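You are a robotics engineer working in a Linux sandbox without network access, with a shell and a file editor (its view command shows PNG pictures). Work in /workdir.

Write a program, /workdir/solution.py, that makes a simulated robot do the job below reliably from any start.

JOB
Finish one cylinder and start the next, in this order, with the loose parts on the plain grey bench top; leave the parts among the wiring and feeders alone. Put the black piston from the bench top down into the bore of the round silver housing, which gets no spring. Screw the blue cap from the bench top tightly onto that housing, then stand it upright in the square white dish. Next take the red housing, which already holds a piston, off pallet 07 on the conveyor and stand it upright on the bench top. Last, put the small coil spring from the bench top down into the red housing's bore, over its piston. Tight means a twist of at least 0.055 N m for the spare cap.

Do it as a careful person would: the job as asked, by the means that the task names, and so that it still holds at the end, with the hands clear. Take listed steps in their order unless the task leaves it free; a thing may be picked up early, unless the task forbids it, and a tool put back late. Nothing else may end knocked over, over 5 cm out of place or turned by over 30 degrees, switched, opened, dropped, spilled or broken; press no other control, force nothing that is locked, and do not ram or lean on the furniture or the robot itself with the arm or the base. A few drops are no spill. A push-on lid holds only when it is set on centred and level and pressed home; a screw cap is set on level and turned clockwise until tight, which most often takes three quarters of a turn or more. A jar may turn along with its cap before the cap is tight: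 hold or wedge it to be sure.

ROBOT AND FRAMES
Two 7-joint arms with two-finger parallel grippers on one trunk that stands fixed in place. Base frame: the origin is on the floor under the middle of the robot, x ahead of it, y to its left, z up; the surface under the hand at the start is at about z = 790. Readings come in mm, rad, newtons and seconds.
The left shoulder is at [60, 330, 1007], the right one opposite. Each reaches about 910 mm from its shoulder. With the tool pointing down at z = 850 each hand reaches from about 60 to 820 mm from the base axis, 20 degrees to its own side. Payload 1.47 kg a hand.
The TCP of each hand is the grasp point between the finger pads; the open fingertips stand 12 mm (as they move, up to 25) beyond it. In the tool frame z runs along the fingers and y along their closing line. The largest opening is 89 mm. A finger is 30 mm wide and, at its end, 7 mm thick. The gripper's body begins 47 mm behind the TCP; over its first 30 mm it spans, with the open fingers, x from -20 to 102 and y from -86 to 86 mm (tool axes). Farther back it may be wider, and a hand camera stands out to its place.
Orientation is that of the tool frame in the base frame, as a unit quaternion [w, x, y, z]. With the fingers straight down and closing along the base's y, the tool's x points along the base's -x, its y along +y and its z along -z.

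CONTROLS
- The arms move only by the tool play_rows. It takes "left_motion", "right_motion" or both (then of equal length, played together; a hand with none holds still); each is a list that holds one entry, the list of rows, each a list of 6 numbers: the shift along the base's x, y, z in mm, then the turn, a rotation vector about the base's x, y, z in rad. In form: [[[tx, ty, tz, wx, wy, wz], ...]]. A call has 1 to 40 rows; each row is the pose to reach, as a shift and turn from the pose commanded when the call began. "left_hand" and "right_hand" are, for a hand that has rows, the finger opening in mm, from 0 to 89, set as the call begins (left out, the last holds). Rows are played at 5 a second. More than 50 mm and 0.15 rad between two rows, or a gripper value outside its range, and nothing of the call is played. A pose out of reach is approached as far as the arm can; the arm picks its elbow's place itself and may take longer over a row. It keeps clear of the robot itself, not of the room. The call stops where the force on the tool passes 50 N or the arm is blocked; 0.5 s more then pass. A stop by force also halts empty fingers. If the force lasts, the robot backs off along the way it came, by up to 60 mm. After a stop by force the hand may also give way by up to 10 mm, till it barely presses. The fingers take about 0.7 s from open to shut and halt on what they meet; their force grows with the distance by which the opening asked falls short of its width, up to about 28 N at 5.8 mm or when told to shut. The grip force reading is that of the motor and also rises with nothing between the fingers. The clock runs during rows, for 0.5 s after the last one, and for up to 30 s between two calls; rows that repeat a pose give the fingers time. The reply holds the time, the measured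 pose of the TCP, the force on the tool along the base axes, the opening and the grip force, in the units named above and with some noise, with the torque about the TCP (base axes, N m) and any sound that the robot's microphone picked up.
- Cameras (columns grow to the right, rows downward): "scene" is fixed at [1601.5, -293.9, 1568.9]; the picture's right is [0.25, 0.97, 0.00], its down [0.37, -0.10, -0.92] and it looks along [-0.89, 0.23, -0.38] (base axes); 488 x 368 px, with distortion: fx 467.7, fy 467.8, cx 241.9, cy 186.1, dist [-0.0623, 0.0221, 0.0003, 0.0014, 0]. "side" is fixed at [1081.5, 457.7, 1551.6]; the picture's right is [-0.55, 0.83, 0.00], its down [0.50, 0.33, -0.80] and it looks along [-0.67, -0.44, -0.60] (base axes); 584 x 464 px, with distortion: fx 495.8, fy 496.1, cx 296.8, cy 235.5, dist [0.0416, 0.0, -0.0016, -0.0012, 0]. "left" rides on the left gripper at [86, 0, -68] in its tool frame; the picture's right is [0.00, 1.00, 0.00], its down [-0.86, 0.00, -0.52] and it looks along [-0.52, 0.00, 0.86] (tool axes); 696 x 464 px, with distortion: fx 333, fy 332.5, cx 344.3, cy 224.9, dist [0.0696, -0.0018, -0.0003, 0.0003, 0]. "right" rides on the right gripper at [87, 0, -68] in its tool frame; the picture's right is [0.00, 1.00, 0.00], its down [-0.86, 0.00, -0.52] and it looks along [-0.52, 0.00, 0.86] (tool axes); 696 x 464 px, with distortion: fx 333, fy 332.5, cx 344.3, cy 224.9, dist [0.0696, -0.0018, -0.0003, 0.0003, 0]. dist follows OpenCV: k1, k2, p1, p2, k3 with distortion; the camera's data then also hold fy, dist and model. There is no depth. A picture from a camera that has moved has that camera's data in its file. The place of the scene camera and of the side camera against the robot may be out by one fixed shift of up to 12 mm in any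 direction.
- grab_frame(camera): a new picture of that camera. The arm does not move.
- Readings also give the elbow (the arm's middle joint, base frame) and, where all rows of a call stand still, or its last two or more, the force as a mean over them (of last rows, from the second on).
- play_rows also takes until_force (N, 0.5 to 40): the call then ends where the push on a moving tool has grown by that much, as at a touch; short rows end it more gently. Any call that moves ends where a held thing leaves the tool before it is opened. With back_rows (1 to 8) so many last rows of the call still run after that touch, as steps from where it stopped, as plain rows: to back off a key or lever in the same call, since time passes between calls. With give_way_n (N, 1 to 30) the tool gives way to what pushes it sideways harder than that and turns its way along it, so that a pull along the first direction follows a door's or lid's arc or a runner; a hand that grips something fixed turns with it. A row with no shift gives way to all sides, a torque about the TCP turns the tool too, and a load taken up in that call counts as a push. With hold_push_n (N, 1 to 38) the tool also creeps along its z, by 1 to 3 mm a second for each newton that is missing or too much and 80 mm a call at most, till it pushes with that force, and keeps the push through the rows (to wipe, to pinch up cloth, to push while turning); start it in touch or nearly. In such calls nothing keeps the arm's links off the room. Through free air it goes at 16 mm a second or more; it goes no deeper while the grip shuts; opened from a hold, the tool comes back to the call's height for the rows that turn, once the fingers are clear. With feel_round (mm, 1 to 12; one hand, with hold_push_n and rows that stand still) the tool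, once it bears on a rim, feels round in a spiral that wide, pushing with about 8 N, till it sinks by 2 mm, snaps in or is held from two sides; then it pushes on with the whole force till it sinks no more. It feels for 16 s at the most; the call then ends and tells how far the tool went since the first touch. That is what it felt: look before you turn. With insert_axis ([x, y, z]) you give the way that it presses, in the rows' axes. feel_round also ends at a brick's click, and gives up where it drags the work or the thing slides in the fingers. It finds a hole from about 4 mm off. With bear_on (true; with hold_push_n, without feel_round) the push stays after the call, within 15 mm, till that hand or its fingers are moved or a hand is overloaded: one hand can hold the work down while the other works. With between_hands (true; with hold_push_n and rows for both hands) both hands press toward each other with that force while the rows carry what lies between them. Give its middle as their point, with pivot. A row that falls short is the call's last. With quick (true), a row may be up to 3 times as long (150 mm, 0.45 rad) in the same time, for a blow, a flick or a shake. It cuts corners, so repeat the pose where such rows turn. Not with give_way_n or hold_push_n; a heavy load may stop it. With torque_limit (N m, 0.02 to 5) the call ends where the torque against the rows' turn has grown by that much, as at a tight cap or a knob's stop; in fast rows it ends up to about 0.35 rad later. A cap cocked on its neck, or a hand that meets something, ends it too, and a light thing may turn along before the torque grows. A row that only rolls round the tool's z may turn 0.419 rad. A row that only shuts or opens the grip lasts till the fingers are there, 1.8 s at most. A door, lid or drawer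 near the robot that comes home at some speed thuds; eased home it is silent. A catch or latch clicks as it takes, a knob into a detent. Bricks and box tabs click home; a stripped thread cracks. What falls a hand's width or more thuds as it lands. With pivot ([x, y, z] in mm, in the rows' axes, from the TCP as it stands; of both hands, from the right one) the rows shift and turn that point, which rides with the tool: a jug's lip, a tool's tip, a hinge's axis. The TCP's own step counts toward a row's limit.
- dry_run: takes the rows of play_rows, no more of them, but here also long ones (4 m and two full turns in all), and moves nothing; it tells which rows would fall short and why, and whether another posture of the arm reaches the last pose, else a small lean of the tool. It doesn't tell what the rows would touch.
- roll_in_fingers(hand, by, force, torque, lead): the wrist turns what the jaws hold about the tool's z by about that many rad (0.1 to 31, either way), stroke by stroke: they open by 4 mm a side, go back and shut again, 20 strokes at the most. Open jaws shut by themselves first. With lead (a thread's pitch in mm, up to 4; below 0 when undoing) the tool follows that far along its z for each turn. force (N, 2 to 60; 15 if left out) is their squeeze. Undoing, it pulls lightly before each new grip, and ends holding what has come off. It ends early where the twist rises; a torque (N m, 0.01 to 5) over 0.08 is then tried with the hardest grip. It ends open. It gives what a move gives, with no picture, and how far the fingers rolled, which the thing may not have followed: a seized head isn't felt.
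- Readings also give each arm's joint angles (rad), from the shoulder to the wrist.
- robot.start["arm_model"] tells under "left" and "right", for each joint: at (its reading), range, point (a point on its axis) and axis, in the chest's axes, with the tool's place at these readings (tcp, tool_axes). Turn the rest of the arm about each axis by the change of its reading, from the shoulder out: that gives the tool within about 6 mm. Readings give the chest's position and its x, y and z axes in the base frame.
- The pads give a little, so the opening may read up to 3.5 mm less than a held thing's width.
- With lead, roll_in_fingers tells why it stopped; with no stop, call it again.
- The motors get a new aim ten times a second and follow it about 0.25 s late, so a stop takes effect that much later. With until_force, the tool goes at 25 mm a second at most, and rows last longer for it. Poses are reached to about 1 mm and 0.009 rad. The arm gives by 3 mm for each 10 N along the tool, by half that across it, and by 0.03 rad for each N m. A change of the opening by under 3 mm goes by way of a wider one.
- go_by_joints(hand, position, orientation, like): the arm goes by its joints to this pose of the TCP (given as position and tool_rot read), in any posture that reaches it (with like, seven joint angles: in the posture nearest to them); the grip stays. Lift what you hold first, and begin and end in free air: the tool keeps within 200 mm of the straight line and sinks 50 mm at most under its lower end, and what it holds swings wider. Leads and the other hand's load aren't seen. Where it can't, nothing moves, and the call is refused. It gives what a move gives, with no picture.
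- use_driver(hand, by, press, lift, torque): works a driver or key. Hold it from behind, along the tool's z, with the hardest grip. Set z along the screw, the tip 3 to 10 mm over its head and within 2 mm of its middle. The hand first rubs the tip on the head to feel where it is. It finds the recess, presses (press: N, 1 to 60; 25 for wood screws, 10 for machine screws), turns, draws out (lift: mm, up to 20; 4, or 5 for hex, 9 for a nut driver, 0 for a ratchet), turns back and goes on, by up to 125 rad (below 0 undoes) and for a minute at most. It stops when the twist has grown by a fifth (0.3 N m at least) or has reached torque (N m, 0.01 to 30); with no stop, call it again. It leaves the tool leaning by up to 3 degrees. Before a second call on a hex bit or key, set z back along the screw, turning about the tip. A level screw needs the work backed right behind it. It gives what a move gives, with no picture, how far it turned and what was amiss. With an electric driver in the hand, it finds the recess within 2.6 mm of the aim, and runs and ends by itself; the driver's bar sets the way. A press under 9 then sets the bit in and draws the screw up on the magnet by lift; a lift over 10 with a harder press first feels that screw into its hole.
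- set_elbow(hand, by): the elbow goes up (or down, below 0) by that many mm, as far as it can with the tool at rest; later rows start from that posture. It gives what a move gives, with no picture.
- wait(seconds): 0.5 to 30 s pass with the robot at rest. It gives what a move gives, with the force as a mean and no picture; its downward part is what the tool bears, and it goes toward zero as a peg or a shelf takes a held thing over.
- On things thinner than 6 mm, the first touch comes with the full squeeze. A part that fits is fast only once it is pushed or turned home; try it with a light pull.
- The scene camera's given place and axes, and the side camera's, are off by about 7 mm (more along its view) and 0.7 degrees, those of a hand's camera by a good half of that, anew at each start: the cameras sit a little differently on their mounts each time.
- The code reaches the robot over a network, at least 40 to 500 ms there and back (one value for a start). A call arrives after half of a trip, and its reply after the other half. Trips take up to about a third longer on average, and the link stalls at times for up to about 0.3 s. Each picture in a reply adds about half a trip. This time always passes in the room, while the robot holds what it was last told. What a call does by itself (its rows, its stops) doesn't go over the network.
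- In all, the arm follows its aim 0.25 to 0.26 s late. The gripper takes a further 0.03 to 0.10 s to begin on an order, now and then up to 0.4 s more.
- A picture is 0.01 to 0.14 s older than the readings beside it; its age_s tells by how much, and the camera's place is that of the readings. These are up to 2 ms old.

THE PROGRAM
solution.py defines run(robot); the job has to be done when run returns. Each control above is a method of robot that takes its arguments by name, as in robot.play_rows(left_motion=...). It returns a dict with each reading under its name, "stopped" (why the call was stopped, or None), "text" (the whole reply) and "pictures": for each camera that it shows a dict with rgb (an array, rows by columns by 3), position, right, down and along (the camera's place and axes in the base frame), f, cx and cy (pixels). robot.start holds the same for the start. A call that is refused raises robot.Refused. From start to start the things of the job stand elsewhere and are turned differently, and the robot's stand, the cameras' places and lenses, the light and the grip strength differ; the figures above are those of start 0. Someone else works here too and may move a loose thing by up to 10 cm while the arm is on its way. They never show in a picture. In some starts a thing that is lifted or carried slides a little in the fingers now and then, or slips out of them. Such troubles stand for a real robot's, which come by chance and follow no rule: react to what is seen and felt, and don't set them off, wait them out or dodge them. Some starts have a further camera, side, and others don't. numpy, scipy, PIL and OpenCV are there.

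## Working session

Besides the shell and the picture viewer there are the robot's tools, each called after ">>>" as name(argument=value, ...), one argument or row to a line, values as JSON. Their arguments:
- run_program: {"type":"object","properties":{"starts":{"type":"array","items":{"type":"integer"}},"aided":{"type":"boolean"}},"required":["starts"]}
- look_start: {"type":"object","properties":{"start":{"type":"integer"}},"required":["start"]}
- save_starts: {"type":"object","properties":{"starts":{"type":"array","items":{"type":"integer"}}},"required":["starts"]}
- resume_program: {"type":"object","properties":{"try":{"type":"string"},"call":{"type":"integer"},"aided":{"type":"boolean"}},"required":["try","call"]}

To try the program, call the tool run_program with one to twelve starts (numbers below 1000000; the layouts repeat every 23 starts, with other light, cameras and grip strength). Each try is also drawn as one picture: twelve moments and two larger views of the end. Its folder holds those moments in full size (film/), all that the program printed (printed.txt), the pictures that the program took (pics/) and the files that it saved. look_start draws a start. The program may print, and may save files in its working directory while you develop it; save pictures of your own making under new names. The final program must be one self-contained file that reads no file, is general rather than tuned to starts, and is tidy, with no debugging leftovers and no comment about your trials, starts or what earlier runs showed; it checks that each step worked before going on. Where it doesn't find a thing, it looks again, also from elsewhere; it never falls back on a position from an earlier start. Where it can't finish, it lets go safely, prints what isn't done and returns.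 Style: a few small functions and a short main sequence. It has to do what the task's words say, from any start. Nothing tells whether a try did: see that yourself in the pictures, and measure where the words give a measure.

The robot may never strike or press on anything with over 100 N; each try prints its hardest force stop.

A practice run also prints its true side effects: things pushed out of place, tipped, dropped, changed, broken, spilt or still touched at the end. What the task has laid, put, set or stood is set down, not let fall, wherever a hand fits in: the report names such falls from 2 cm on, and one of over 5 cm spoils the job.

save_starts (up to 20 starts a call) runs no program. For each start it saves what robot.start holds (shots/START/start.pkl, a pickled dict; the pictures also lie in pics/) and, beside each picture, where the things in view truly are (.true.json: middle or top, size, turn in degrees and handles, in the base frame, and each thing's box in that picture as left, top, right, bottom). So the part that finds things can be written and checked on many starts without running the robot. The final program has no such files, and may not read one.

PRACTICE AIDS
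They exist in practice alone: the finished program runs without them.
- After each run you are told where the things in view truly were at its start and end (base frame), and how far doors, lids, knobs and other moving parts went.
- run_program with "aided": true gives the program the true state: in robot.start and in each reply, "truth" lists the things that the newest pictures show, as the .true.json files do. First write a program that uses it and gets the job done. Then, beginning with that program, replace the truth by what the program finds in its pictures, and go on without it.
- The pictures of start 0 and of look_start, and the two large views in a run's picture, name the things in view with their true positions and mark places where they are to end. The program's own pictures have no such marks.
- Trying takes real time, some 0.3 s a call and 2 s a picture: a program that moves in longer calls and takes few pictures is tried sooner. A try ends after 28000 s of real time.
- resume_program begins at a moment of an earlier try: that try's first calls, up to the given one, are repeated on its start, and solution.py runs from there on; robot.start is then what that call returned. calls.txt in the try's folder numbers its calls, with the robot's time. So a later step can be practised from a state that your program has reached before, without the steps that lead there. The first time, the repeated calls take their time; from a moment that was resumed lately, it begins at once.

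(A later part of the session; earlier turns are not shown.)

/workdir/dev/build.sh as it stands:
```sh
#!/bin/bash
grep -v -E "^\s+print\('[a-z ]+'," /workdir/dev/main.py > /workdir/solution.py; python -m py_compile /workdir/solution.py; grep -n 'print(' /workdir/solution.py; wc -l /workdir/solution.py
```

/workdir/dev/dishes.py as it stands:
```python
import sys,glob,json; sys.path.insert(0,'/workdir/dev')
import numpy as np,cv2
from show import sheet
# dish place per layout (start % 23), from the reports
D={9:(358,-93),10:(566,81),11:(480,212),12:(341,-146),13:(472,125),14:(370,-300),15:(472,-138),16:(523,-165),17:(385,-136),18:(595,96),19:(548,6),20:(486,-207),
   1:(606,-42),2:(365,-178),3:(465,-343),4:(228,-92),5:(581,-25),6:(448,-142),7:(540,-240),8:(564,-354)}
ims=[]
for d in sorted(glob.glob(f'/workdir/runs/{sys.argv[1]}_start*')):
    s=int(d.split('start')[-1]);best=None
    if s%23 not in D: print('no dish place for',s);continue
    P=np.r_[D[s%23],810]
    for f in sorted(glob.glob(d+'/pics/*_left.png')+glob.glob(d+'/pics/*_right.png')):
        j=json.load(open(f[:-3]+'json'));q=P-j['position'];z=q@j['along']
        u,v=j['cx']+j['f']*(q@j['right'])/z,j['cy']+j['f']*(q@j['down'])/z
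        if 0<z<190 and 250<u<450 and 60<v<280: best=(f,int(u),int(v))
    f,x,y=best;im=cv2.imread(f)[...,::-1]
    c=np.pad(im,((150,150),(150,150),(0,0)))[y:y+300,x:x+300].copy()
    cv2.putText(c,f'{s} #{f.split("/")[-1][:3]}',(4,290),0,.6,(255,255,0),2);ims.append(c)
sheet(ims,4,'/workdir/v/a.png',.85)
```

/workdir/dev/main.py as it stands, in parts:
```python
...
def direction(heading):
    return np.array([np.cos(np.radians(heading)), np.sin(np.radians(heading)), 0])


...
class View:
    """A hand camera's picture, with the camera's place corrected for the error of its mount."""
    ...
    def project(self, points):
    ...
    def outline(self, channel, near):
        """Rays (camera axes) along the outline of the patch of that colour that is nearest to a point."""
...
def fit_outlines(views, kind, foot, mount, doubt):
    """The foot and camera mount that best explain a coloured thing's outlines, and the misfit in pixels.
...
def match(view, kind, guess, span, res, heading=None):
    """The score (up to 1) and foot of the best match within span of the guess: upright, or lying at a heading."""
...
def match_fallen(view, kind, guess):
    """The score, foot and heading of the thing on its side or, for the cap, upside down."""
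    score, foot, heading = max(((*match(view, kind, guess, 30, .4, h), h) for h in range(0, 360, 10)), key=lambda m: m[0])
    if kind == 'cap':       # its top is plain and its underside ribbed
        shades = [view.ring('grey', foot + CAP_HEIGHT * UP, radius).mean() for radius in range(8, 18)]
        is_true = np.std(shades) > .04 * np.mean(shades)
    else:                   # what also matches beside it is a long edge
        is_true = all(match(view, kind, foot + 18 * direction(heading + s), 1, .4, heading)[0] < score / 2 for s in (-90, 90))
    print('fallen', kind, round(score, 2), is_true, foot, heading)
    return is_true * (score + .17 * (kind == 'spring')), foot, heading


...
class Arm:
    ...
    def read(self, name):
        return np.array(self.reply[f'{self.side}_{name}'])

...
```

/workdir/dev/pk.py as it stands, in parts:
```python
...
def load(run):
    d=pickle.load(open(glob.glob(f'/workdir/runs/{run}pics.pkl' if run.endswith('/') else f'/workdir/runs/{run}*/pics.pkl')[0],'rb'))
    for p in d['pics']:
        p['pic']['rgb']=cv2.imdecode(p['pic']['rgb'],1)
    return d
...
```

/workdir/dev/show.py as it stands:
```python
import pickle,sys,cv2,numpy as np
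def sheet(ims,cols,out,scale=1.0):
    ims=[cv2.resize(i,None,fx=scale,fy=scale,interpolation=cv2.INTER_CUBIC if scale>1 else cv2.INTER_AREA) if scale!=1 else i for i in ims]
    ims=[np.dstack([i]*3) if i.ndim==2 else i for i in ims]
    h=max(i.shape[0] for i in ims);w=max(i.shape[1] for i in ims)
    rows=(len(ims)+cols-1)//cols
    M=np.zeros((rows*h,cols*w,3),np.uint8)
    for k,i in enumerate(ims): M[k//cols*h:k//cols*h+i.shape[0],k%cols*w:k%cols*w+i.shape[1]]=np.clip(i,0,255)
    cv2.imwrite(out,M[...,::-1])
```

View /workdir/v/a.png

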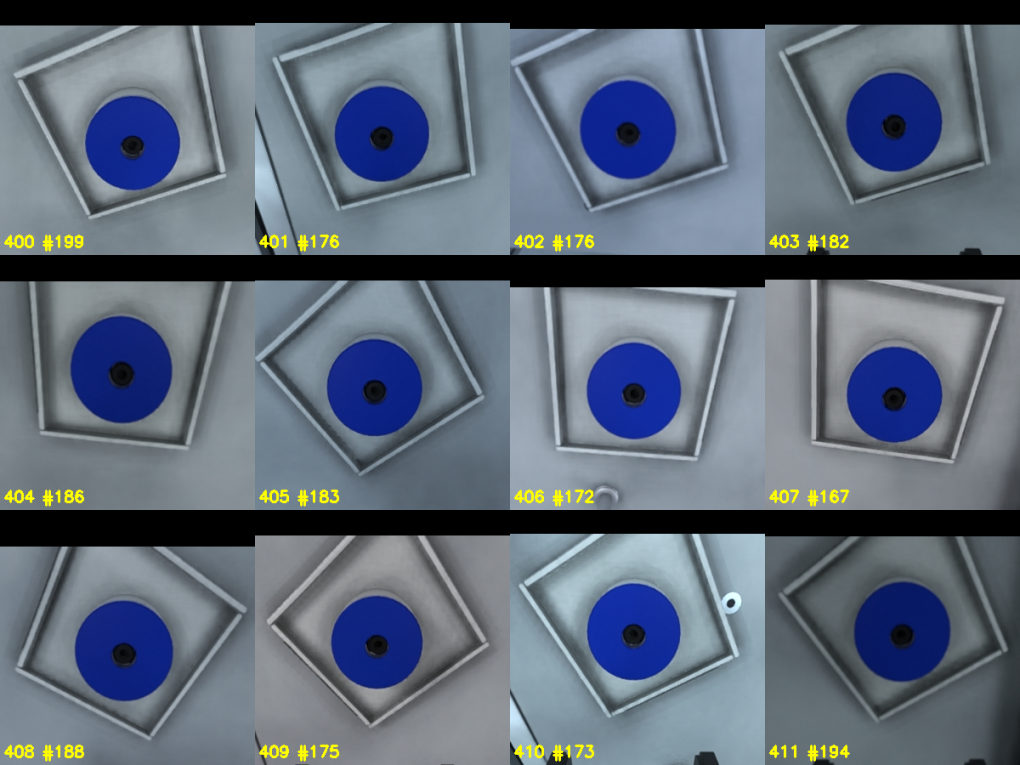

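```bash
cd /workdir; python - <<'P'
p='/workdir/dev/main.py';s=open(p).read()
a="""        is_true = all(match(view, kind, foot + 18 * direction(heading + s), 1, .4, heading)[0] < score / 2 for s in (-90, 90))
"""
b="""        beside = [foot + 18 * direction(heading + turn) for turn in (-90, 90)]
        is_true = all(match(view, kind, place, 1, .4, heading)[0] < score / 2 for place in beside)
"""
assert s.count(a)==1
open(p,'w').write(s.replace(a,b))
P
dev/build.sh; awk 'length>125' solution.py; diff dev/solution_v5.py solution.py; cp solution.py dev/solution_v6.py; python - <<'P'
import ast,re
src=open('/workdir/solution.py').read();t=ast.parse(src)
names=[n.name for n in ast.walk(t) if isinstance(n,(ast.FunctionDef,ast.ClassDef))]+[x.id for n in t.body if isinstance(n,ast.Assign) for x in n.targets]
print('unused:',[n for n in names if len(re.findall(r'\b'+n+r'\b',src))<2])
print('longest:',sorted(((n.end_lineno-n.lineno+1,n.name) for n in ast.walk(t) if isinstance(n,ast.FunctionDef)),reverse=True)[:5])
P
```

```text
889:            print(f'{step.__name__}: {trouble}')
891:            print(f'{step.__name__}: {reason}')
900:            print('Not done: ' + ', '.join(step.__name__ for step, _ in STEPS[number:]))
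904 /workdir/solution.py
238c238,239
<         is_true = all(match(view, kind, foot + 18 * direction(heading + s), 1, .4, heading)[0] < score / 2 for s in (-90, 90))
---
>         beside = [foot + 18 * direction(heading + turn) for turn in (-90, 90)]
>         is_true = all(match(view, kind, place, 1, .4, heading)[0] < score / 2 for place in beside)
unused: ['run']
longest: [(21, 'calibrate'), (20, 'match'), (20, 'identify'), (19, 'pick'), (19, 'move')]
```

>>> run_program(
  starts=[412,413,414,415,416,417,418,419,420,421,422,423],
)

```text
start 412: the program ran to its end; ended at 337 s after 208 calls; force stops 0; side effects: none; picture: runs/054_start412/film.png
truly, at the start (base frame, mm): large piston middle [248.0, -120.0, 802.0], turned -90.0 degrees; housing silver top [354.0, -158.0, 793.0], turned -173.0 degrees; large-bore housing middle [354.0, -158.0, 802.0], turned 109.0 degrees; weighing dish top [555.0, -221.0, 793.0], turned -150.0 degrees; large-bore housing middle [742.0, 313.0, 973.0], turned -100.0 degrees; assembly bench top top [430.0, -450.0, 790.0], turned -90.0 degrees; coil spring middle [283.0, 76.0, 798.0], turned 115.0 degrees; housing red top [742.0, 313.0, 964.0], turned -90.0 degrees; near limit switch middle [600.0, 348.0, 939.0], slid to -0.0 (shut 0.0, open 4.0)
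truly, at the end (base frame, mm): large piston middle [555.0, -222.0, 808.0], turned 79.0 degrees; housing silver top [555.0, -222.0, 796.0], turned -35.0 degrees; large-bore housing middle [555.0, -222.0, 805.0], turned -113.0 degrees; weighing dish top [555.0, -221.0, 793.0], turned -150.0 degrees; large-bore housing middle [448.0, 80.0, 802.0], turned -137.0 degrees; assembly bench top top [430.0, -450.0, 790.0], turned -90.0 degrees; coil spring middle [448.0, 81.0, 805.0], turned 106.0 degrees; housing red top [448.0, 80.0, 793.0], turned -127.0 degrees; near limit switch middle [600.0, 348.0, 939.0], slid to -0.0 (shut 0.0, open 4.0); small piston middle [460.0, -207.0, 802.0], turned -90.0 degrees
truly, parts that move: near limit switch slides from 0 (shut) to 4 (open) mm: -0 at the start, -0 to -0 on the way, -0 at the end; gauge plunger slides from 0 (shut) to 55 (open) mm: -0 at the start, -0 to -0 on the way, -0 at the end; spring slide slides from 0 (shut) to 80 (open) mm: 0 at the start, 0 to 0 on the way, 0 at the end; conveyor clamp knob turns from 0 (shut) to 180 (open) degrees: 0 at the start, 0 to 0 on the way, 0 at the end; clamp link slides from -5 (shut) to 5 (open) mm: 0 at the start, 0 to 0 on the way, 0 at the end; plate clamp knob turns from 0 (shut) to 180 (open) degrees: 0 at the start, 0 to 0 on the way, 0 at the end

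start 413: the program ran to its end; ended at 349 s after 211 calls; force stops 0; side effects: none; picture: runs/054_start413/film.png
truly, at the start (base frame, mm): large piston middle [437.0, 92.0, 802.0], turned -115.0 degrees; housing silver top [366.0, -18.0, 793.0], turned 3.0 degrees; large-bore housing middle [366.0, -18.0, 802.0], turned -75.0 degrees; weighing dish top [517.0, 66.0, 793.0], turned 15.0 degrees; large-bore housing middle [792.0, 363.0, 973.0], turned -100.0 degrees; assembly bench top top [480.0, -400.0, 790.0], turned -90.0 degrees; coil spring middle [529.0, 200.0, 798.0], turned -160.0 degrees; housing red top [792.0, 363.0, 964.0], turned -90.0 degrees
truly, at the end (base frame, mm): large piston middle [517.0, 66.0, 808.0], turned -151.0 degrees; housing silver top [517.0, 66.0, 796.0], turned -98.0 degrees; large-bore housing middle [517.0, 66.0, 805.0], turned -176.0 degrees; weighing dish top [517.0, 66.0, 793.0], turned 15.0 degrees; large-bore housing middle [379.0, 92.0, 802.0], turned -139.0 degrees; assembly bench top top [480.0, -400.0, 790.0], turned -90.0 degrees; coil spring middle [379.0, 92.0, 805.0], turned -117.0 degrees; housing red top [379.0, 92.0, 793.0], turned -129.0 degrees; near limit switch middle [650.0, 398.0, 939.0], slid to -0.0 (shut 0.0, open 4.0)
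truly, parts that move: near limit switch slides from 0 (shut) to 4 (open) mm: -0 at the start, -0 to -0 on the way, -0 at the end; gauge plunger slides from 0 (shut) to 55 (open) mm: -0 at the start, -0 to -0 on the way, -0 at the end; conveyor clamp knob turns from 0 (shut) to 180 (open) degrees: 0 at the start, 0 to 0 on the way, 0 at the end; clamp link slides from -5 (shut) to 5 (open) mm: 0 at the start, 0 to 0 on the way, 0 at the end; plate clamp knob turns from 0 (shut) to 180 (open) degrees: 0 at the start, 0 to 0 on the way, 0 at the end
screw_cap_on: the cap slipped out of the fingers

start 414: the program ran to its end; ended at 344 s after 212 calls; force stops 0; side effects: none; picture: runs/054_start414/film.png
truly, at the start (base frame, mm): large piston middle [317.0, 163.0, 802.0], turned 114.0 degrees; housing silver top [302.0, 235.0, 793.0], turned 154.0 degrees; large-bore housing middle [302.0, 235.0, 802.0], turned 76.0 degrees; weighing dish top [261.0, -31.0, 793.0], turned 107.0 degrees; large-bore housing middle [692.0, 363.0, 973.0], turned -100.0 degrees; assembly bench top top [380.0, -400.0, 790.0], turned -90.0 degrees; coil spring middle [384.0, 103.0, 798.0], turned 62.0 degrees; housing red top [692.0, 363.0, 964.0], turned -90.0 degrees; spare cap middle [350.0, -20.0, 794.0], turned -90.0 degrees; weighing dish middle [261.0, -31.0, 795.0], turned 107.0 degrees; small piston middle [364.0, -120.0, 802.0], turned -90.0 degrees
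truly, at the end (base frame, mm): large piston middle [261.0, -31.0, 808.0], turned -134.0 degrees; housing silver top [261.0, -31.0, 796.0], turned -99.0 degrees; large-bore housing middle [261.0, -31.0, 805.0], turned -177.0 degrees; weighing dish top [261.0, -31.0, 793.0], turned 107.0 degrees; large-bore housing middle [475.0, 91.0, 802.0], turned -133.0 degrees; assembly bench top top [380.0, -400.0, 790.0], turned -90.0 degrees; coil spring middle [475.0, 91.0, 805.0], turned 70.0 degrees; housing red top [475.0, 91.0, 793.0], turned -123.0 degrees
truly, parts that move: gauge plunger slides from 0 (shut) to 55 (open) mm: -0 at the start, -0 to -0 on the way, -0 at the end; spring slide slides from 0 (shut) to 80 (open) mm: 0 at the start, 0 to 0 on the way, 0 at the end; conveyor clamp knob turns from 0 (shut) to 180 (open) degrees: 0 at the start, 0 to 0 on the way, 0 at the end; clamp link slides from -5 (shut) to 5 (open) mm: 0 at the start, 0 to 0 on the way, 0 at the end; plate clamp knob turns from 0 (shut) to 180 (open) degrees: 0 at the start, 0 to 0 on the way, 0 at the end; near limit switch slides from 0 (shut) to 4 (open) mm: -0 at the start, -0 to -0 on the way, -0 at the end
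screw_cap_on: the cap slipped out of the fingers

start 415: the program ran to its end; ended at 352 s after 218 calls; force stops 0; side effects: none; picture: runs/054_start415/film.png
truly, at the start (base frame, mm): large piston middle [462.0, 229.0, 802.0], turned 8.0 degrees; housing silver top [585.0, 139.0, 793.0], turned -46.0 degrees; large-bore housing middle [585.0, 139.0, 802.0], turned -124.0 degrees; weighing dish top [606.0, -42.0, 793.0], turned -167.0 degrees; large-bore housing middle [792.0, 413.0, 973.0], turned -100.0 degrees; assembly bench top top [480.0, -350.0, 790.0], turned -90.0 degrees; coil spring middle [556.0, 269.0, 798.0], turned -44.0 degrees; housing red top [792.0, 413.0, 964.0], turned -90.0 degrees; small piston middle [465.0, -70.0, 802.0], turned -90.0 degrees; spare cap middle [450.0, 30.0, 794.0], turned -90.0 degrees
truly, at the end (base frame, mm): large piston middle [607.0, -42.0, 808.0], turned 82.0 degrees; housing silver top [607.0, -42.0, 796.0], turned 32.0 degrees; large-bore housing middle [607.0, -42.0, 805.0], turned -46.0 degrees; weighing dish top [606.0, -42.0, 793.0], turned -167.0 degrees; large-bore housing middle [450.0, 80.0, 802.0], turned -137.0 degrees; assembly bench top top [480.0, -350.0, 790.0], turned -90.0 degrees; coil spring middle [450.0, 79.0, 805.0], turned -69.0 degrees; housing red top [450.0, 80.0, 793.0], turned -127.0 degrees; near limit switch middle [650.0, 448.0, 939.0], slid to -0.0 (shut 0.0, open 4.0)
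truly, parts that move: near limit switch slides from 0 (shut) to 4 (open) mm: -0 at the start, -0 to -0 on the way, -0 at the end; gauge plunger slides from 0 (shut) to 55 (open) mm: -0 at the start, -0 to -0 on the way, -0 at the end; spring slide slides from 0 (shut) to 80 (open) mm: 0 at the start, 0 to 0 on the way, 0 at the end; conveyor clamp knob turns from 0 (shut) to 180 (open) degrees: 0 at the start, 0 to 0 on the way, 0 at the end; clamp link slides from -5 (shut) to 5 (open) mm: 0 at the start, 0 to 0 on the way, 0 at the end; plate clamp knob turns from 0 (shut) to 180 (open) degrees: 0 at the start, 0 to 0 on the way, 0 at the end

start 416: the program ran to its end; ended at 497 s after 362 calls; force stops 0; side effects: none; picture: runs/054_start416/film.png
truly, at the start (base frame, mm): large piston middle [306.0, 52.0, 802.0], turned -51.0 degrees; housing silver top [517.0, 85.0, 793.0], turned -172.0 degrees; large-bore housing middle [517.0, 85.0, 802.0], turned 110.0 degrees; weighing dish top [365.0, -178.0, 793.0], turned 30.0 degrees; large-bore housing middle [742.0, 363.0, 973.0], turned -100.0 degrees; assembly bench top top [430.0, -400.0, 790.0], turned -90.0 degrees; coil spring middle [447.0, -34.0, 798.0], turned -142.0 degrees; housing red top [742.0, 363.0, 964.0], turned -90.0 degrees; spare cap middle [400.0, -20.0, 794.0], turned -90.0 degrees; weighing dish middle [365.0, -178.0, 795.0], turned 30.0 degrees
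truly, at the end (base frame, mm): large piston middle [364.0, -178.0, 808.0], turned -175.0 degrees; housing silver top [364.0, -178.0, 796.0], turned 38.0 degrees; large-bore housing middle [364.0, -178.0, 805.0], turned -40.0 degrees; weighing dish top [365.0, -178.0, 793.0], turned 30.0 degrees; large-bore housing middle [453.0, 77.0, 802.0], turned -135.0 degrees; assembly bench top top [430.0, -400.0, 790.0], turned -90.0 degrees; coil spring middle [453.0, 75.0, 805.0], turned -114.0 degrees; housing red top [453.0, 77.0, 793.0], turned -125.0 degrees; near limit switch middle [600.0, 398.0, 939.0], slid to -0.0 (shut 0.0, open 4.0); spare cap middle [364.0, -178.0, 818.0], turned 138.0 degrees; weighing dish middle [365.0, -178.0, 795.0], turned 30.0 degrees; small piston middle [460.0, -197.0, 802.0], turned -90.0 degrees
truly, parts that move: near limit switch slides from 0 (shut) to 4 (open) mm: -0 at the start, -0 to -0 on the way, -0 at the end; gauge plunger slides from 0 (shut) to 55 (open) mm: -0 at the start, -0 to -0 on the way, -0 at the end; spring slide slides from 0 (shut) to 80 (open) mm: 0 at the start, 0 to 0 on the way, 0 at the end; conveyor clamp knob turns from 0 (shut) to 180 (open) degrees: 0 at the start, 0 to 0 on the way, 0 at the end; clamp link slides from -5 (shut) to 5 (open) mm: 0 at the start, 0 to 0 on the way, 0 at the end; plate clamp knob turns from 0 (shut) to 180 (open) degrees: 0 at the start, 0 to 0 on the way, 0 at the end
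insert_spring: the spring does not go in

start 417: the program ran to its end; ended at 374 s after 195 calls; force stops 0; side effects: none; picture: runs/054_start417/film.png
truly, at the start (base frame, mm): large piston middle [429.0, 152.0, 802.0], turned 16.0 degrees; housing silver top [611.0, -22.0, 793.0], turned 31.0 degrees; large-bore housing middle [611.0, -22.0, 802.0], turned -47.0 degrees; weighing dish top [465.0, -343.0, 793.0], turned -77.0 degrees; large-bore housing middle [792.0, 363.0, 973.0], turned -100.0 degrees; assembly bench top top [480.0, -400.0, 790.0], turned -90.0 degrees; coil spring middle [337.0, -57.0, 798.0], turned -123.0 degrees; housing red top [792.0, 363.0, 964.0], turned -90.0 degrees; small piston middle [510.0, -241.0, 802.0], turned -90.0 degrees; spare cap middle [450.0, -20.0, 794.0], turned -90.0 degrees
truly, at the end (base frame, mm): large piston middle [464.0, -343.0, 808.0], turned 98.0 degrees; housing silver top [465.0, -343.0, 796.0], turned 137.0 degrees; large-bore housing middle [465.0, -343.0, 805.0], turned 59.0 degrees; weighing dish top [465.0, -343.0, 793.0], turned -77.0 degrees; large-bore housing middle [451.0, 80.0, 802.0], turned -135.0 degrees; assembly bench top top [480.0, -400.0, 790.0], turned -90.0 degrees; coil spring middle [451.0, 79.0, 805.0], turned -99.0 degrees; housing red top [451.0, 80.0, 793.0], turned -125.0 degrees; spare cap middle [465.0, -343.0, 818.0], turned -69.0 degrees; weighing dish middle [465.0, -343.0, 795.0], turned -77.0 degrees; near limit switch middle [650.0, 398.0, 939.0], slid to -0.0 (shut 0.0, open 4.0); small piston middle [510.0, -241.0, 802.0], turned -90.0 degrees
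truly, parts that move: near limit switch slides from 0 (shut) to 4 (open) mm: -0 at the start, -0 to -0 on the way, -0 at the end; gauge plunger slides from 0 (shut) to 55 (open) mm: -0 at the start, -0 to -0 on the way, -0 at the end; spring slide slides from 0 (shut) to 80 (open) mm: 0 at the start, 0 to 0 on the way, 0 at the end; conveyor clamp knob turns from 0 (shut) to 180 (open) degrees: 0 at the start, 0 to 0 on the way, 0 at the end; clamp link slides from -5 (shut) to 5 (open) mm: 0 at the start, 0 to 0 on the way, 0 at the end

start 418: the program ran to its end; ended at 382 s after 220 calls; force stops 0; side effects: none; picture: runs/054_start418/film.png
truly, at the start (base frame, mm): large piston middle [238.0, 186.0, 802.0], turned 43.0 degrees; housing silver top [309.0, 120.0, 793.0], turned -72.0 degrees; large-bore housing middle [309.0, 120.0, 802.0], turned -150.0 degrees; weighing dish top [228.0, -92.0, 793.0], turned -31.0 degrees; large-bore housing middle [692.0, 413.0, 973.0], turned -100.0 degrees; assembly bench top top [380.0, -350.0, 790.0], turned -90.0 degrees; coil spring middle [396.0, 77.0, 798.0], turned -93.0 degrees; housing red top [692.0, 413.0, 964.0], turned -90.0 degrees
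truly, at the end (base frame, mm): large piston middle [227.0, -92.0, 808.0], turned -111.0 degrees; housing silver top [227.0, -93.0, 796.0], turned 152.0 degrees; large-bore housing middle [227.0, -93.0, 805.0], turned 74.0 degrees; weighing dish top [228.0, -92.0, 793.0], turned -31.0 degrees; large-bore housing middle [475.0, 127.0, 802.0], turned -134.0 degrees; assembly bench top top [380.0, -350.0, 790.0], turned -90.0 degrees; coil spring middle [474.0, 127.0, 805.0], turned -83.0 degrees; housing red top [475.0, 127.0, 793.0], turned -124.0 degrees; near limit switch middle [550.0, 448.0, 939.0], slid to -0.0 (shut 0.0, open 4.0); gauge plunger middle [660.0, -500.0, 952.0], slid to -0.0 (shut 0.0, open 55.0)
truly, parts that move: near limit switch slides from 0 (shut) to 4 (open) mm: -0 at the start, -0 to -0 on the way, -0 at the end; gauge plunger slides from 0 (shut) to 55 (open) mm: -0 at the start, -0 to -0 on the way, -0 at the end; spring slide slides from 0 (shut) to 80 (open) mm: 0 at the start, 0 to 0 on the way, 0 at the end; conveyor clamp knob turns from 0 (shut) to 180 (open) degrees: 0 at the start, 0 to 0 on the way, 0 at the end; clamp link slides from -5 (shut) to 5 (open) mm: 0 at the start, 0 to 0 on the way, 0 at the end; plate clamp knob turns from 0 (shut) to 180 (open) degrees: 0 at the start, 0 to 0 on the way, 0 at the end

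start 419: the program ran to its end; ended at 374 s after 195 calls; force stops 0; side effects: none; picture: runs/054_start419/film.png
truly, at the start (base frame, mm): large piston middle [508.0, -149.0, 802.0], turned -99.0 degrees; housing silver top [365.0, 1.0, 793.0], turned -94.0 degrees; large-bore housing middle [365.0, 1.0, 802.0], turned -172.0 degrees; weighing dish top [581.0, -25.0, 793.0], turned 60.0 degrees; large-bore housing middle [792.0, 363.0, 973.0], turned -100.0 degrees; assembly bench top top [480.0, -400.0, 790.0], turned -90.0 degrees; coil spring middle [450.0, -169.0, 798.0], turned -111.0 degrees; housing red top [792.0, 363.0, 964.0], turned -90.0 degrees; spare cap middle [450.0, -20.0, 794.0], turned -90.0 degrees; small piston middle [510.0, -251.0, 802.0], turned -90.0 degrees
truly, at the end (base frame, mm): large piston middle [582.0, -25.0, 808.0], turned -64.0 degrees; housing silver top [582.0, -25.0, 796.0], turned -91.0 degrees; large-bore housing middle [582.0, -25.0, 805.0], turned -169.0 degrees; weighing dish top [581.0, -25.0, 793.0], turned 60.0 degrees; large-bore housing middle [451.0, 79.0, 802.0], turned -135.0 degrees; assembly bench top top [480.0, -400.0, 790.0], turned -90.0 degrees; coil spring middle [450.0, 80.0, 805.0], turned -75.0 degrees; housing red top [451.0, 79.0, 793.0], turned -125.0 degrees; near limit switch middle [650.0, 398.0, 939.0], slid to -0.0 (shut 0.0, open 4.0); small piston middle [510.0, -251.0, 802.0], turned -90.0 degrees
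truly, parts that move: near limit switch slides from 0 (shut) to 4 (open) mm: -0 at the start, -0 to -0 on the way, -0 at the end; gauge plunger slides from 0 (shut) to 55 (open) mm: -0 at the start, -0 to -0 on the way, -0 at the end; spring slide slides from 0 (shut) to 80 (open) mm: 0 at the start, 0 to 0 on the way, 0 at the end; conveyor clamp knob turns from 0 (shut) to 180 (open) degrees: 0 at the start, 0 to 0 on the way, 0 at the end; clamp link slides from -5 (shut) to 5 (open) mm: 0 at the start, 0 to 0 on the way, 0 at the end; plate clamp knob turns from 0 (shut) to 180 (open) degrees: 0 at the start, 0 to 0 on the way, 0 at the end

start 420: the program ran to its end; ended at 660 s after 399 calls; force stops 0; side effects: none; picture: runs/054_start420/film.png
truly, at the start (base frame, mm): large piston middle [397.0, -269.0, 802.0], turned 46.0 degrees; housing silver top [478.0, 199.0, 793.0], turned 10.0 degrees; large-bore housing middle [478.0, 199.0, 802.0], turned -68.0 degrees; weighing dish top [448.0, -142.0, 793.0], turned -84.0 degrees; large-bore housing middle [742.0, 363.0, 973.0], turned -100.0 degrees; assembly bench top top [430.0, -400.0, 790.0], turned -90.0 degrees; coil spring middle [572.0, 117.0, 798.0], turned -125.0 degrees; housing red top [742.0, 363.0, 964.0], turned -90.0 degrees; weighing dish middle [448.0, -142.0, 795.0], turned -84.0 degrees; spare cap middle [400.0, -20.0, 794.0], turned -90.0 degrees; near limit switch middle [600.0, 398.0, 939.0], slid to -0.0 (shut 0.0, open 4.0); small piston middle [460.0, -236.0, 802.0], turned -90.0 degrees
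truly, at the end (base frame, mm): large piston middle [449.0, -143.0, 808.0], turned 109.0 degrees; housing silver top [449.0, -142.0, 796.0], turned 40.0 degrees; large-bore housing middle [449.0, -142.0, 805.0], turned -38.0 degrees; weighing dish top [448.0, -142.0, 793.0], turned -84.0 degrees; large-bore housing middle [448.0, 83.0, 802.0], turned -135.0 degrees; assembly bench top top [430.0, -400.0, 790.0], turned -90.0 degrees; coil spring middle [449.0, 84.0, 805.0], turned -137.0 degrees; housing red top [448.0, 83.0, 793.0], turned -125.0 degrees; near limit switch middle [600.0, 398.0, 939.0], slid to -0.0 (shut 0.0, open 4.0); small piston middle [460.0, -236.0, 802.0], turned -90.0 degrees
truly, parts that move: near limit switch slides from 0 (shut) to 4 (open) mm: -0 at the start, -0 to -0 on the way, -0 at the end; gauge plunger slides from 0 (shut) to 55 (open) mm: -0 at the start, -0 to -0 on the way, -0 at the end; spring slide slides from 0 (shut) to 80 (open) mm: 0 at the start, 0 to 0 on the way, 0 at the end; plate clamp knob turns from 0 (shut) to 180 (open) degrees: 0 at the start, 0 to 0 on the way, 0 at the end; conveyor clamp knob turns from 0 (shut) to 180 (open) degrees: 0 at the start, 0 to 0 on the way, 0 at the end; clamp link slides from -5 (shut) to 5 (open) mm: 0 at the start, 0 to 0 on the way, 0 at the end
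insert_piston: the fingers missed the piston
insert_piston: the piston slipped out of the fingers
insert_piston: the piston slipped out of the fingers
insert_piston: the piston had landed badly
fetch_red_housing: the red housing slipped out of the fingers
fetch_red_housing: the red housing cannot be found

start 421: the program ran to its end; ended at 387 s after 210 calls; force stops 0; side effects: none; picture: runs/054_start421/film.png
truly, at the start (base frame, mm): large piston middle [361.0, -119.0, 802.0], turned -20.0 degrees; housing silver top [532.0, 188.0, 793.0], turned -16.0 degrees; large-bore housing middle [532.0, 188.0, 802.0], turned -94.0 degrees; weighing dish top [540.0, -240.0, 793.0], turned -104.0 degrees; large-bore housing middle [742.0, 413.0, 973.0], turned -100.0 degrees; assembly bench top top [430.0, -350.0, 790.0], turned -90.0 degrees; coil spring middle [441.0, 118.0, 798.0], turned 81.0 degrees; housing red top [742.0, 413.0, 964.0], turned -90.0 degrees
truly, at the end (base frame, mm): large piston middle [540.0, -240.0, 808.0], turned -176.0 degrees; housing silver top [540.0, -240.0, 796.0], turned 146.0 degrees; large-bore housing middle [540.0, -240.0, 805.0], turned 68.0 degrees; weighing dish top [540.0, -240.0, 793.0], turned -104.0 degrees; large-bore housing middle [373.0, 70.0, 802.0], turned -146.0 degrees; assembly bench top top [430.0, -350.0, 790.0], turned -90.0 degrees; coil spring middle [374.0, 70.0, 805.0], turned 69.0 degrees; housing red top [373.0, 70.0, 793.0], turned -136.0 degrees; spare cap middle [540.0, -240.0, 818.0], turned 97.0 degrees
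truly, parts that move: gauge plunger slides from 0 (shut) to 55 (open) mm: -0 at the start, -0 to -0 on the way, -0 at the end; spring slide slides from 0 (shut) to 80 (open) mm: 0 at the start, 0 to 0 on the way, 0 at the end; belt switch turns from -45 (shut) to 45 (open) degrees: 0 at the start, 0 to 0 on the way, 0 at the end; conveyor clamp knob turns from 0 (shut) to 180 (open) degrees: 0 at the start, 0 to 0 on the way, 0 at the end; clamp link slides from -5 (shut) to 5 (open) mm: 0 at the start, 0 to 0 on the way, 0 at the end; plate clamp knob turns from 0 (shut) to 180 (open) degrees: 0 at the start, 0 to 0 on the way, 0 at the end; near limit switch slides from 0 (shut) to 4 (open) mm: -0 at the start, -0 to -0 on the way, -0 at the end

start 422: the program ran to its end; ended at 425 s after 271 calls; force stops 0; side effects: none; picture: runs/054_start422/film.png
truly, at the start (base frame, mm): large piston middle [249.0, 62.0, 802.0], turned -63.0 degrees; housing silver top [297.0, -184.0, 793.0], turned 68.0 degrees; large-bore housing middle [297.0, -184.0, 802.0], turned -10.0 degrees; weighing dish top [564.0, -354.0, 793.0], turned -103.0 degrees; large-bore housing middle [742.0, 313.0, 973.0], turned -100.0 degrees; assembly bench top top [430.0, -450.0, 790.0], turned -90.0 degrees; coil spring middle [302.0, -131.0, 798.0], turned 94.0 degrees; housing red top [742.0, 313.0, 964.0], turned -90.0 degrees; small piston middle [460.0, -247.0, 802.0], turned -90.0 degrees; near limit switch middle [600.0, 348.0, 939.0], slid to -0.0 (shut 0.0, open 4.0); spare cap middle [400.0, -70.0, 794.0], turned -90.0 degrees
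truly, at the end (base frame, mm): large piston middle [565.0, -355.0, 808.0], turned 73.0 degrees; housing silver top [564.0, -355.0, 796.0], turned -115.0 degrees; large-bore housing middle [564.0, -355.0, 805.0], turned 167.0 degrees; weighing dish top [564.0, -354.0, 793.0], turned -103.0 degrees; large-bore housing middle [449.0, 80.0, 802.0], turned -134.0 degrees; assembly bench top top [430.0, -450.0, 790.0], turned -90.0 degrees; coil spring middle [450.0, 80.0, 805.0], turned 66.0 degrees; housing red top [449.0, 80.0, 793.0], turned -124.0 degrees; near limit switch middle [600.0, 348.0, 939.0], slid to -0.0 (shut 0.0, open 4.0); small piston middle [460.0, -247.0, 802.0], turned -90.0 degrees; spare cap middle [564.0, -355.0, 818.0], turned 72.0 degrees
truly, parts that move: near limit switch slides from 0 (shut) to 4 (open) mm: -0 at the start, -0 to -0 on the way, -0 at the end; gauge plunger slides from 0 (shut) to 55 (open) mm: -0 at the start, -0 to -0 on the way, -0 at the end; spring slide slides from 0 (shut) to 80 (open) mm: 0 at the start, 0 to 0 on the way, 0 at the end; conveyor clamp knob turns from 0 (shut) to 180 (open) degrees: 0 at the start, 0 to 0 on the way, 0 at the end; clamp link slides from -5 (shut) to 5 (open) mm: 0 at the start, 0 to 0 on the way, 0 at the end; plate clamp knob turns from 0 (shut) to 180 (open) degrees: 0 at the start, 0 to 0 on the way, 0 at the end
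insert_piston: the fingers missed the piston
insert_spring: the spring slipped out of the fingers
insert_spring: the spring had landed badly

start 423: the program ran to its end; ended at 338 s after 195 calls; force stops 0; side effects: none; picture: runs/054_start423/film.png
truly, at the start (base frame, mm): large piston middle [330.0, -188.0, 802.0], turned 145.0 degrees; housing silver top [551.0, 74.0, 793.0], turned -90.0 degrees; large-bore housing middle [551.0, 74.0, 802.0], turned -168.0 degrees; weighing dish top [358.0, -93.0, 793.0], turned -105.0 degrees; large-bore housing middle [792.0, 413.0, 973.0], turned -100.0 degrees; assembly bench top top [480.0, -350.0, 790.0], turned -90.0 degrees; coil spring middle [603.0, 24.0, 798.0], turned 8.0 degrees; housing red top [792.0, 413.0, 964.0], turned -90.0 degrees; weighing dish middle [358.0, -93.0, 795.0], turned -105.0 degrees
truly, at the end (base frame, mm): large piston middle [358.0, -93.0, 808.0], turned -80.0 degrees; housing silver top [358.0, -93.0, 796.0], turned 16.0 degrees; large-bore housing middle [358.0, -93.0, 805.0], turned -62.0 degrees; weighing dish top [358.0, -93.0, 793.0], turned -105.0 degrees; large-bore housing middle [450.0, 79.0, 802.0], turned -138.0 degrees; assembly bench top top [480.0, -350.0, 790.0], turned -90.0 degrees; coil spring middle [451.0, 79.0, 805.0], turned 1.0 degrees; housing red top [450.0, 79.0, 793.0], turned -128.0 degrees; near limit switch middle [650.0, 448.0, 939.0], slid to -0.0 (shut 0.0, open 4.0)
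truly, parts that move: near limit switch slides from 0 (shut) to 4 (open) mm: -0 at the start, -0 to -0 on the way, -0 at the end; gauge plunger slides from 0 (shut) to 55 (open) mm: -0 at the start, -0 to -0 on the way, -0 at the end; spring slide slides from 0 (shut) to 80 (open) mm: 0 at the start, 0 to 0 on the way, 0 at the end; conveyor clamp knob turns from 0 (shut) to 180 (open) degrees: 0 at the start, 0 to 0 on the way, 0 at the end; clamp link slides from -5 (shut) to 5 (open) mm: 0 at the start, 0 to 0 on the way, 0 at the end; plate clamp knob turns from 0 (shut) to 180 (open) degrees: 0 at the start, 0 to 0 on the way, 0 at the end
```

```bash
cd /workdir; sed -i 's/1:(606,-42)/21:(555,-221),22:(517,66),0:(261,-31),1:(606,-42)/' dev/dishes.py; python dev/dishes.py 054; cp v/a.png v/dish.png; cat > dev/reds.py <<'P'
import sys,glob; sys.path.insert(0,'/workdir/dev')
import numpy as np,cv2
from show import sheet
ims=[]
for d in sorted(glob.glob(f'/workdir/runs/{sys.argv[1]}_start*')):
    f=sorted(glob.glob(d+'/pics/*_left.png')+glob.glob(d+'/pics/*_right.png'))[-1]
    im=cv2.imread(f)[...,::-1]
    r=im[...,0].astype(int)-im[...,1:].max(2)
    m=cv2.GaussianBlur(np.float32(r[:300]>25),(0,0),35)
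    y,x=np.unravel_index(m.argmax(),m.shape)
    c=np.pad(im,((80,80),(80,80),(0,0)))[y:y+160,x:x+160].copy()
    c=cv2.resize(c,(255,255),interpolation=cv2.INTER_CUBIC);cv2.putText(c,d.split('start')[-1],(4,20),0,.7,(255,255,0),2)
    ims.append(c)
sheet(ims,4,'/workdir/v/red.png')
a,b=cv2.imread('/workdir/v/dish.png'),cv2.imread('/workdir/v/red.png')
cv2.imwrite('/workdir/v/both.png',cv2.resize(np.hstack([a,b]),None,fx=.75,fy=.75,interpolation=cv2.INTER_AREA))
P
python dev/reds.py 054; ls runs/054_start420/pics | grep png | tr '\n' ' '; echo; ls runs/054_start416/pics | grep png | tail -14 | tr '\n' ' '
```

```text
000_left.png 000_right.png 000_scene.png 000_side.png 003_right.png 006_right.png 008_right.png 012_left.png 014_left.png 016_left.png 019_left.png 021_left.png 023_left.png 026_left.png 028_left.png 031_left.png 042_right.png 044_right.png 047_right.png 049_right.png 052_right.png 054_right.png 066_left.png 070_right.png 084_left.png 087_right.png 090_right.png 092_right.png 096_left.png 112_left.png 114_left.png 116_left.png 119_left.png 121_left.png 139_left.png 141_left.png 145_right.png 149_left.png 151_left.png 153_left.png 175_left.png 177_left.png 179_left.png 190_left.png 209_left.png 211_left.png 221_left.png 236_left.png 257_left.png 260_right.png 264_left.png 272_left.png 281_right.png 283_right.png 287_left.png 291_left.png 293_left.png 297_left.png 311_left.png 315_left.png 317_left.png 321_left.png 323_left.png 326_left.png 328_left.png 331_right.png 333_right.png 335_right.png 337_right.png 339_right.png 343_left.png 345_left.png 347_left.png 349_left.png 351_left.png 354_right.png 356_right.png 360_left.png 362_left.png 364_left.png 368_left.png 370_left.png 373_left.png 376_left.png 379_left.png 381_left.png 385_left.png 401_left.png 403_left.png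 406_right.png 408_right.png 411_right.png 414_left.png 417_right.png 420_left.png 422_left.png 435_left.png 445_left.png 
180_left.png 185_left.png 205_left.png 207_left.png 211_right.png 213_right.png 215_right.png 218_left.png 229_left.png 322_left.png 330_left.png 332_left.png 344_left.png 403_left.png 
```

View /workdir/v/both.png

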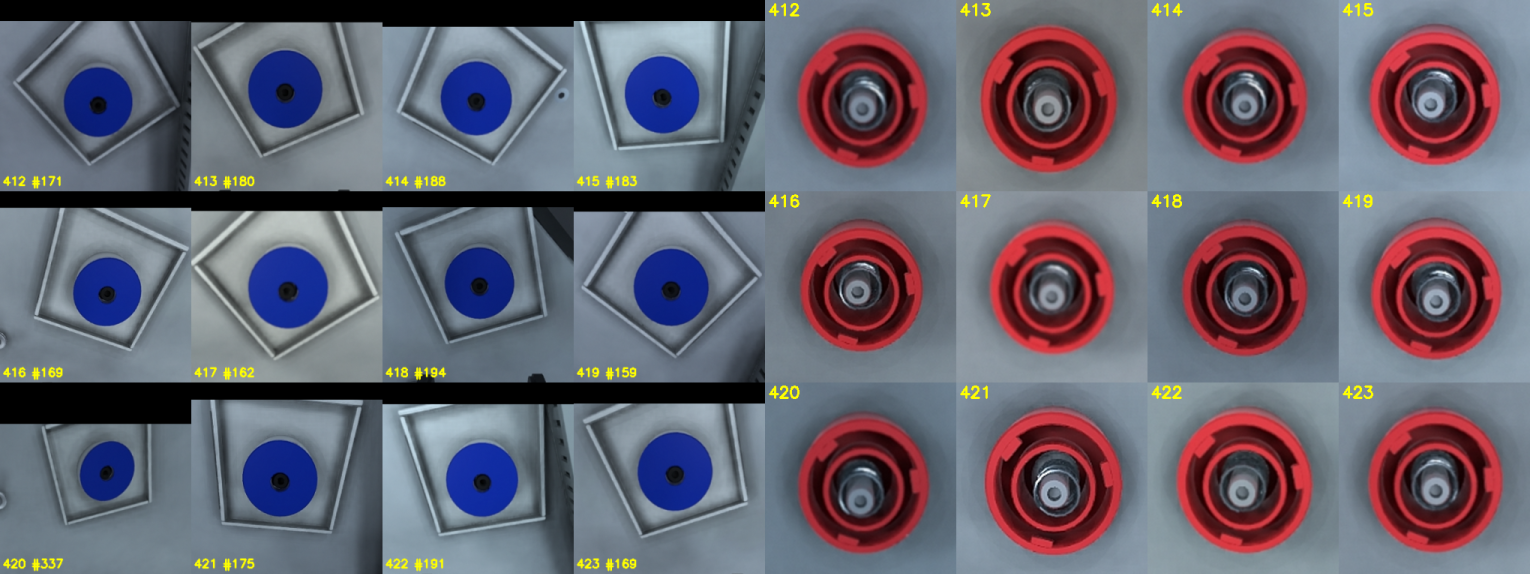

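```bash
cd /workdir; python - <<'P'
import sys,glob; sys.path.insert(0,'dev')
import numpy as np,cv2
from show import sheet
R=lambda s,n:cv2.imread(glob.glob(f'runs/054_start{s}/pics/{n:03d}_*.png')[0])[...,::-1].copy()
def L(s,n):
    im=R(s,n);cv2.putText(im,f'{s} #{n}',(8,450),0,1,(255,255,0),2);return im
sheet([L(420,n) for n in (315,317,321,323,326,328)]+[L(416,n) for n in (218,229,344)],3,'v/a.png',.7)
P
```

```text
(no output)
```

View /workdir/v/a.png

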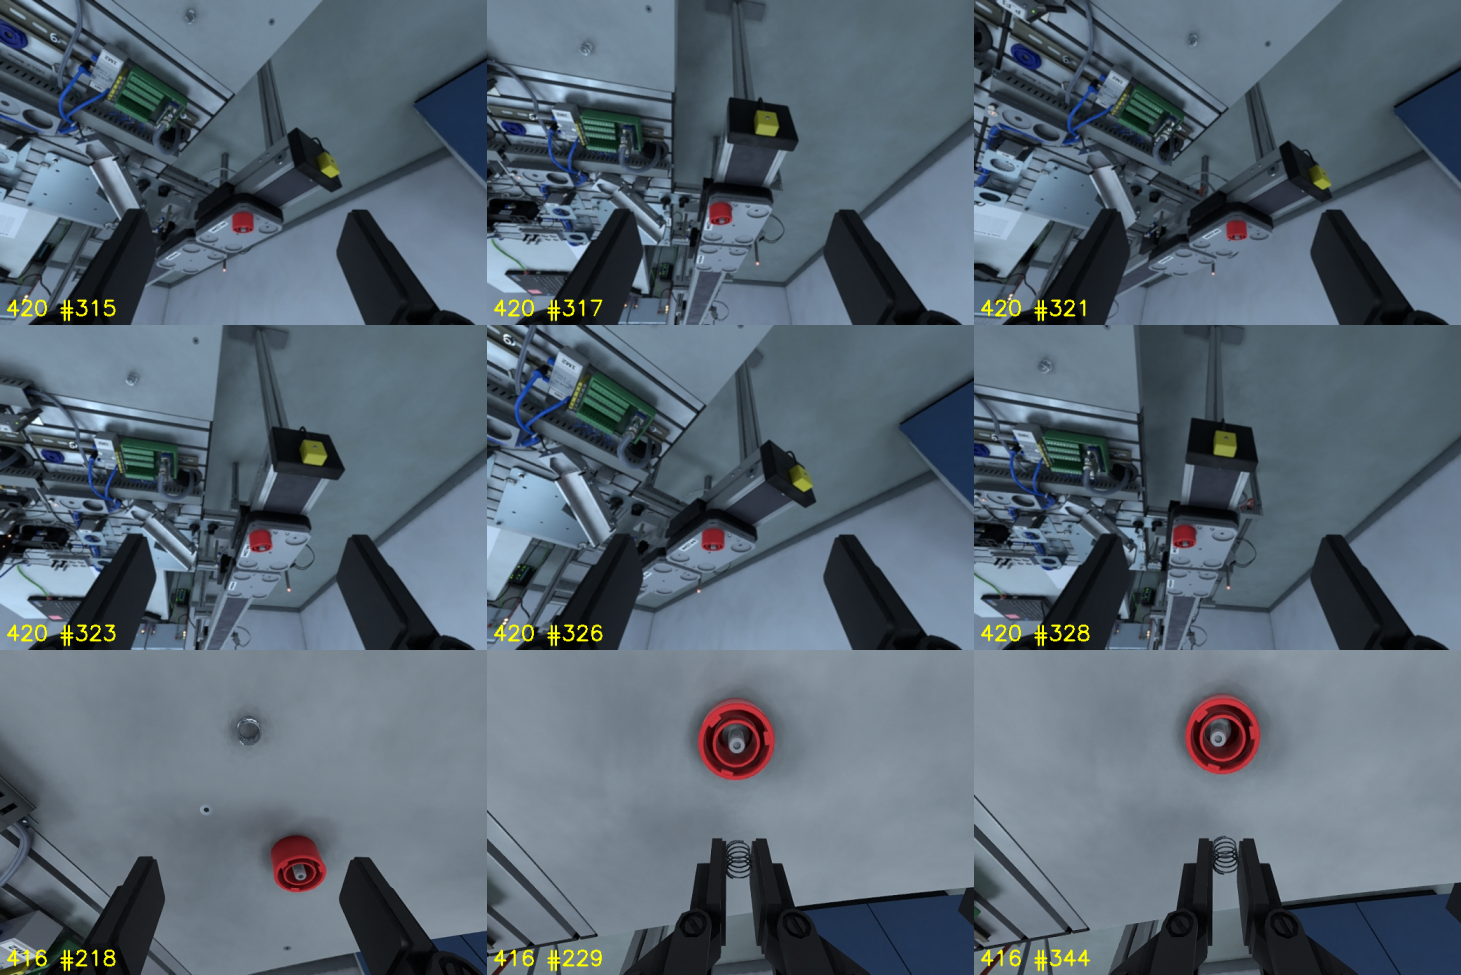

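```bash
cd /workdir; cat > dev/off.py <<'P'
import sys,glob,json; sys.path.insert(0,'/workdir/dev')
import numpy as np,cv2,main
np.set_printoptions(precision=2,suppress=True,linewidth=200)
def pic(run,n):
    f=glob.glob(f'/workdir/runs/{run}/pics/{n:03d}_*.png')[0]
    j={k:(np.array(v) if isinstance(v,list) else v) for k,v in json.load(open(f[:-3]+'json')).items()}
    j['rgb']=cv2.imread(f)[...,::-1].copy();return j
def mount(run,ns,cap):
    vs=[main.View(pic(run,n),np.zeros(6)) for n in ns]
    return main.fit_outlines(vs,'cap',np.array(cap,float),np.zeros(6),[5,5,8,.008,.008,.008,30,30,.001])[1]
P
python - <<'P'
import sys; sys.path.insert(0,'/workdir/dev')
from off import *
run='054_start420'
m=mount(run,(19,21,23,26,28,31),(400,-20,790))
for ns in ((291,293),(315,317),(321,323),(326,328),(368,370),(368,370,373),(376,379),(376,379,381)):
    vs=[main.View(pic(run,n),m) for n in ns]
    print(ns,[v.picture['position'] for v in vs])
    try:
        aim=vs[1].picture['position']
        foot=vs[1].eye+vs[1].axes@vs[1].outline('red',np.array([480,330,970.])).mean(0)*350
        print('  guess',foot)
        main.fit_outlines(vs,'red housing',foot,m,[1e-6]*6+[300]*3)
    except main.Trouble as e: print('  ',e)
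P
```

```text
fit [-3.93 -1.13 -0.2 ] [ 0.08  0.42 -0.14] [400.27 -20.32 790.     0.36] 0.4175474898640932
(291, 293) [array([ 442.3,  103.5, 1194.6]), array([ 379.6,  309.9, 1193.5])]
  guess [ 685.49  354.17 1009.75]
fit [-3.93 -1.13 -0.2 ] [ 0.08  0.42 -0.14] [742.17 363.49 963.25   1.99] 1.0962907604208147
(315, 317) [array([ 442.4,  104.3, 1193.2]), array([ 379.8,  313.7, 1192.6])]
  guess [ 687.72  354.88 1010.38]
fit [-3.93 -1.13 -0.2 ] [ 0.08  0.42 -0.14] [739.81 361.69 964.16   3.16] 3.50700701445087
(321, 323) [array([ 441.7,   54.8, 1193.4]), array([ 381.2,  262.9, 1192.9])]
  guess [ 683.63  345.91 1013.13]
fit [-3.93 -1.13 -0.2 ] [ 0.08  0.42 -0.14] [739.27 361.2  965.12   3.14] 3.383343350782683
(326, 328) [array([ 444. ,  146. , 1193.4]), array([ 380.8,  354.2, 1192.5])]
  guess [ 691.55  360.31 1006.42]
fit [-3.93 -1.13 -0.2 ] [ 0.08  0.42 -0.14] [741.33 362.05 963.37   2.36] 2.6930874677803693
(368, 370) [array([ 443.5,  105.4, 1194.2]), array([ 380.9,  313.6, 1193.6])]
  guess [ 687.16  354.44 1009.28]
fit [-3.93 -1.13 -0.2 ] [ 0.08  0.42 -0.14] [741.05 362.39 963.79   2.37] 2.5833708091657543
(368, 370, 373) [array([ 443.5,  105.4, 1194.2]), array([ 380.9,  313.6, 1193.6]), array([ 443.5,   53.8, 1193.5])]
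  guess [ 687.16  354.44 1009.28]
fit [-3.93 -1.13 -0.2 ] [ 0.08  0.42 -0.14] [741.32 362.47 963.77   2.49] 2.832863115195163
(376, 379) [array([ 379.7,  261. , 1193.6]), array([ 442.9,  145.5, 1191.7])]
  guess [ 695.2   328.73 1009.5 ]
fit [-3.93 -1.13 -0.2 ] [ 0.08  0.42 -0.14] [741.04 362.57 963.83   1.78] 1.0933460586031718
(376, 379, 381) [array([ 379.7,  261. , 1193.6]), array([ 442.9,  145.5, 1191.7]), array([ 380.1,  351.1, 1191.5])]
  guess [ 695.2   328.73 1009.5 ]
fit [-3.93 -1.13 -0.2 ] [ 0.08  0.42 -0.14] [740.91 362.38 964.05   1.77] 1.0676932593476636
```

```bash
cd /workdir; python - <<'P'
import sys; sys.path.insert(0,'/workdir/dev')
from off import *
from show import sheet
run='054_start420';ims=[]
for n in (291,293,315,317,321,323,326,328):
    v=main.View(pic(run,n),np.zeros(6))
    rays=v.outline('red',np.array([742,363,975.]))
    u,w=v.project(v.eye+rays@v.axes.T*300)
    x,y=int(u.mean()),int(w.mean())
    c=cv2.resize(v.picture['rgb'][y-25:y+25,x-25:x+25],None,fx=5,fy=5,interpolation=cv2.INTER_CUBIC)
    for a,b in zip(u,w): cv2.circle(c,(int((a-x+25.5)*5),int((b-y+25.5)*5)),1,(0,255,0),-1)
    cv2.putText(c,str(n),(4,20),0,.7,(255,255,0),2);ims.append(c)
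sheet(ims,4,'v/a.png')
P
```

```text
(no output)
```

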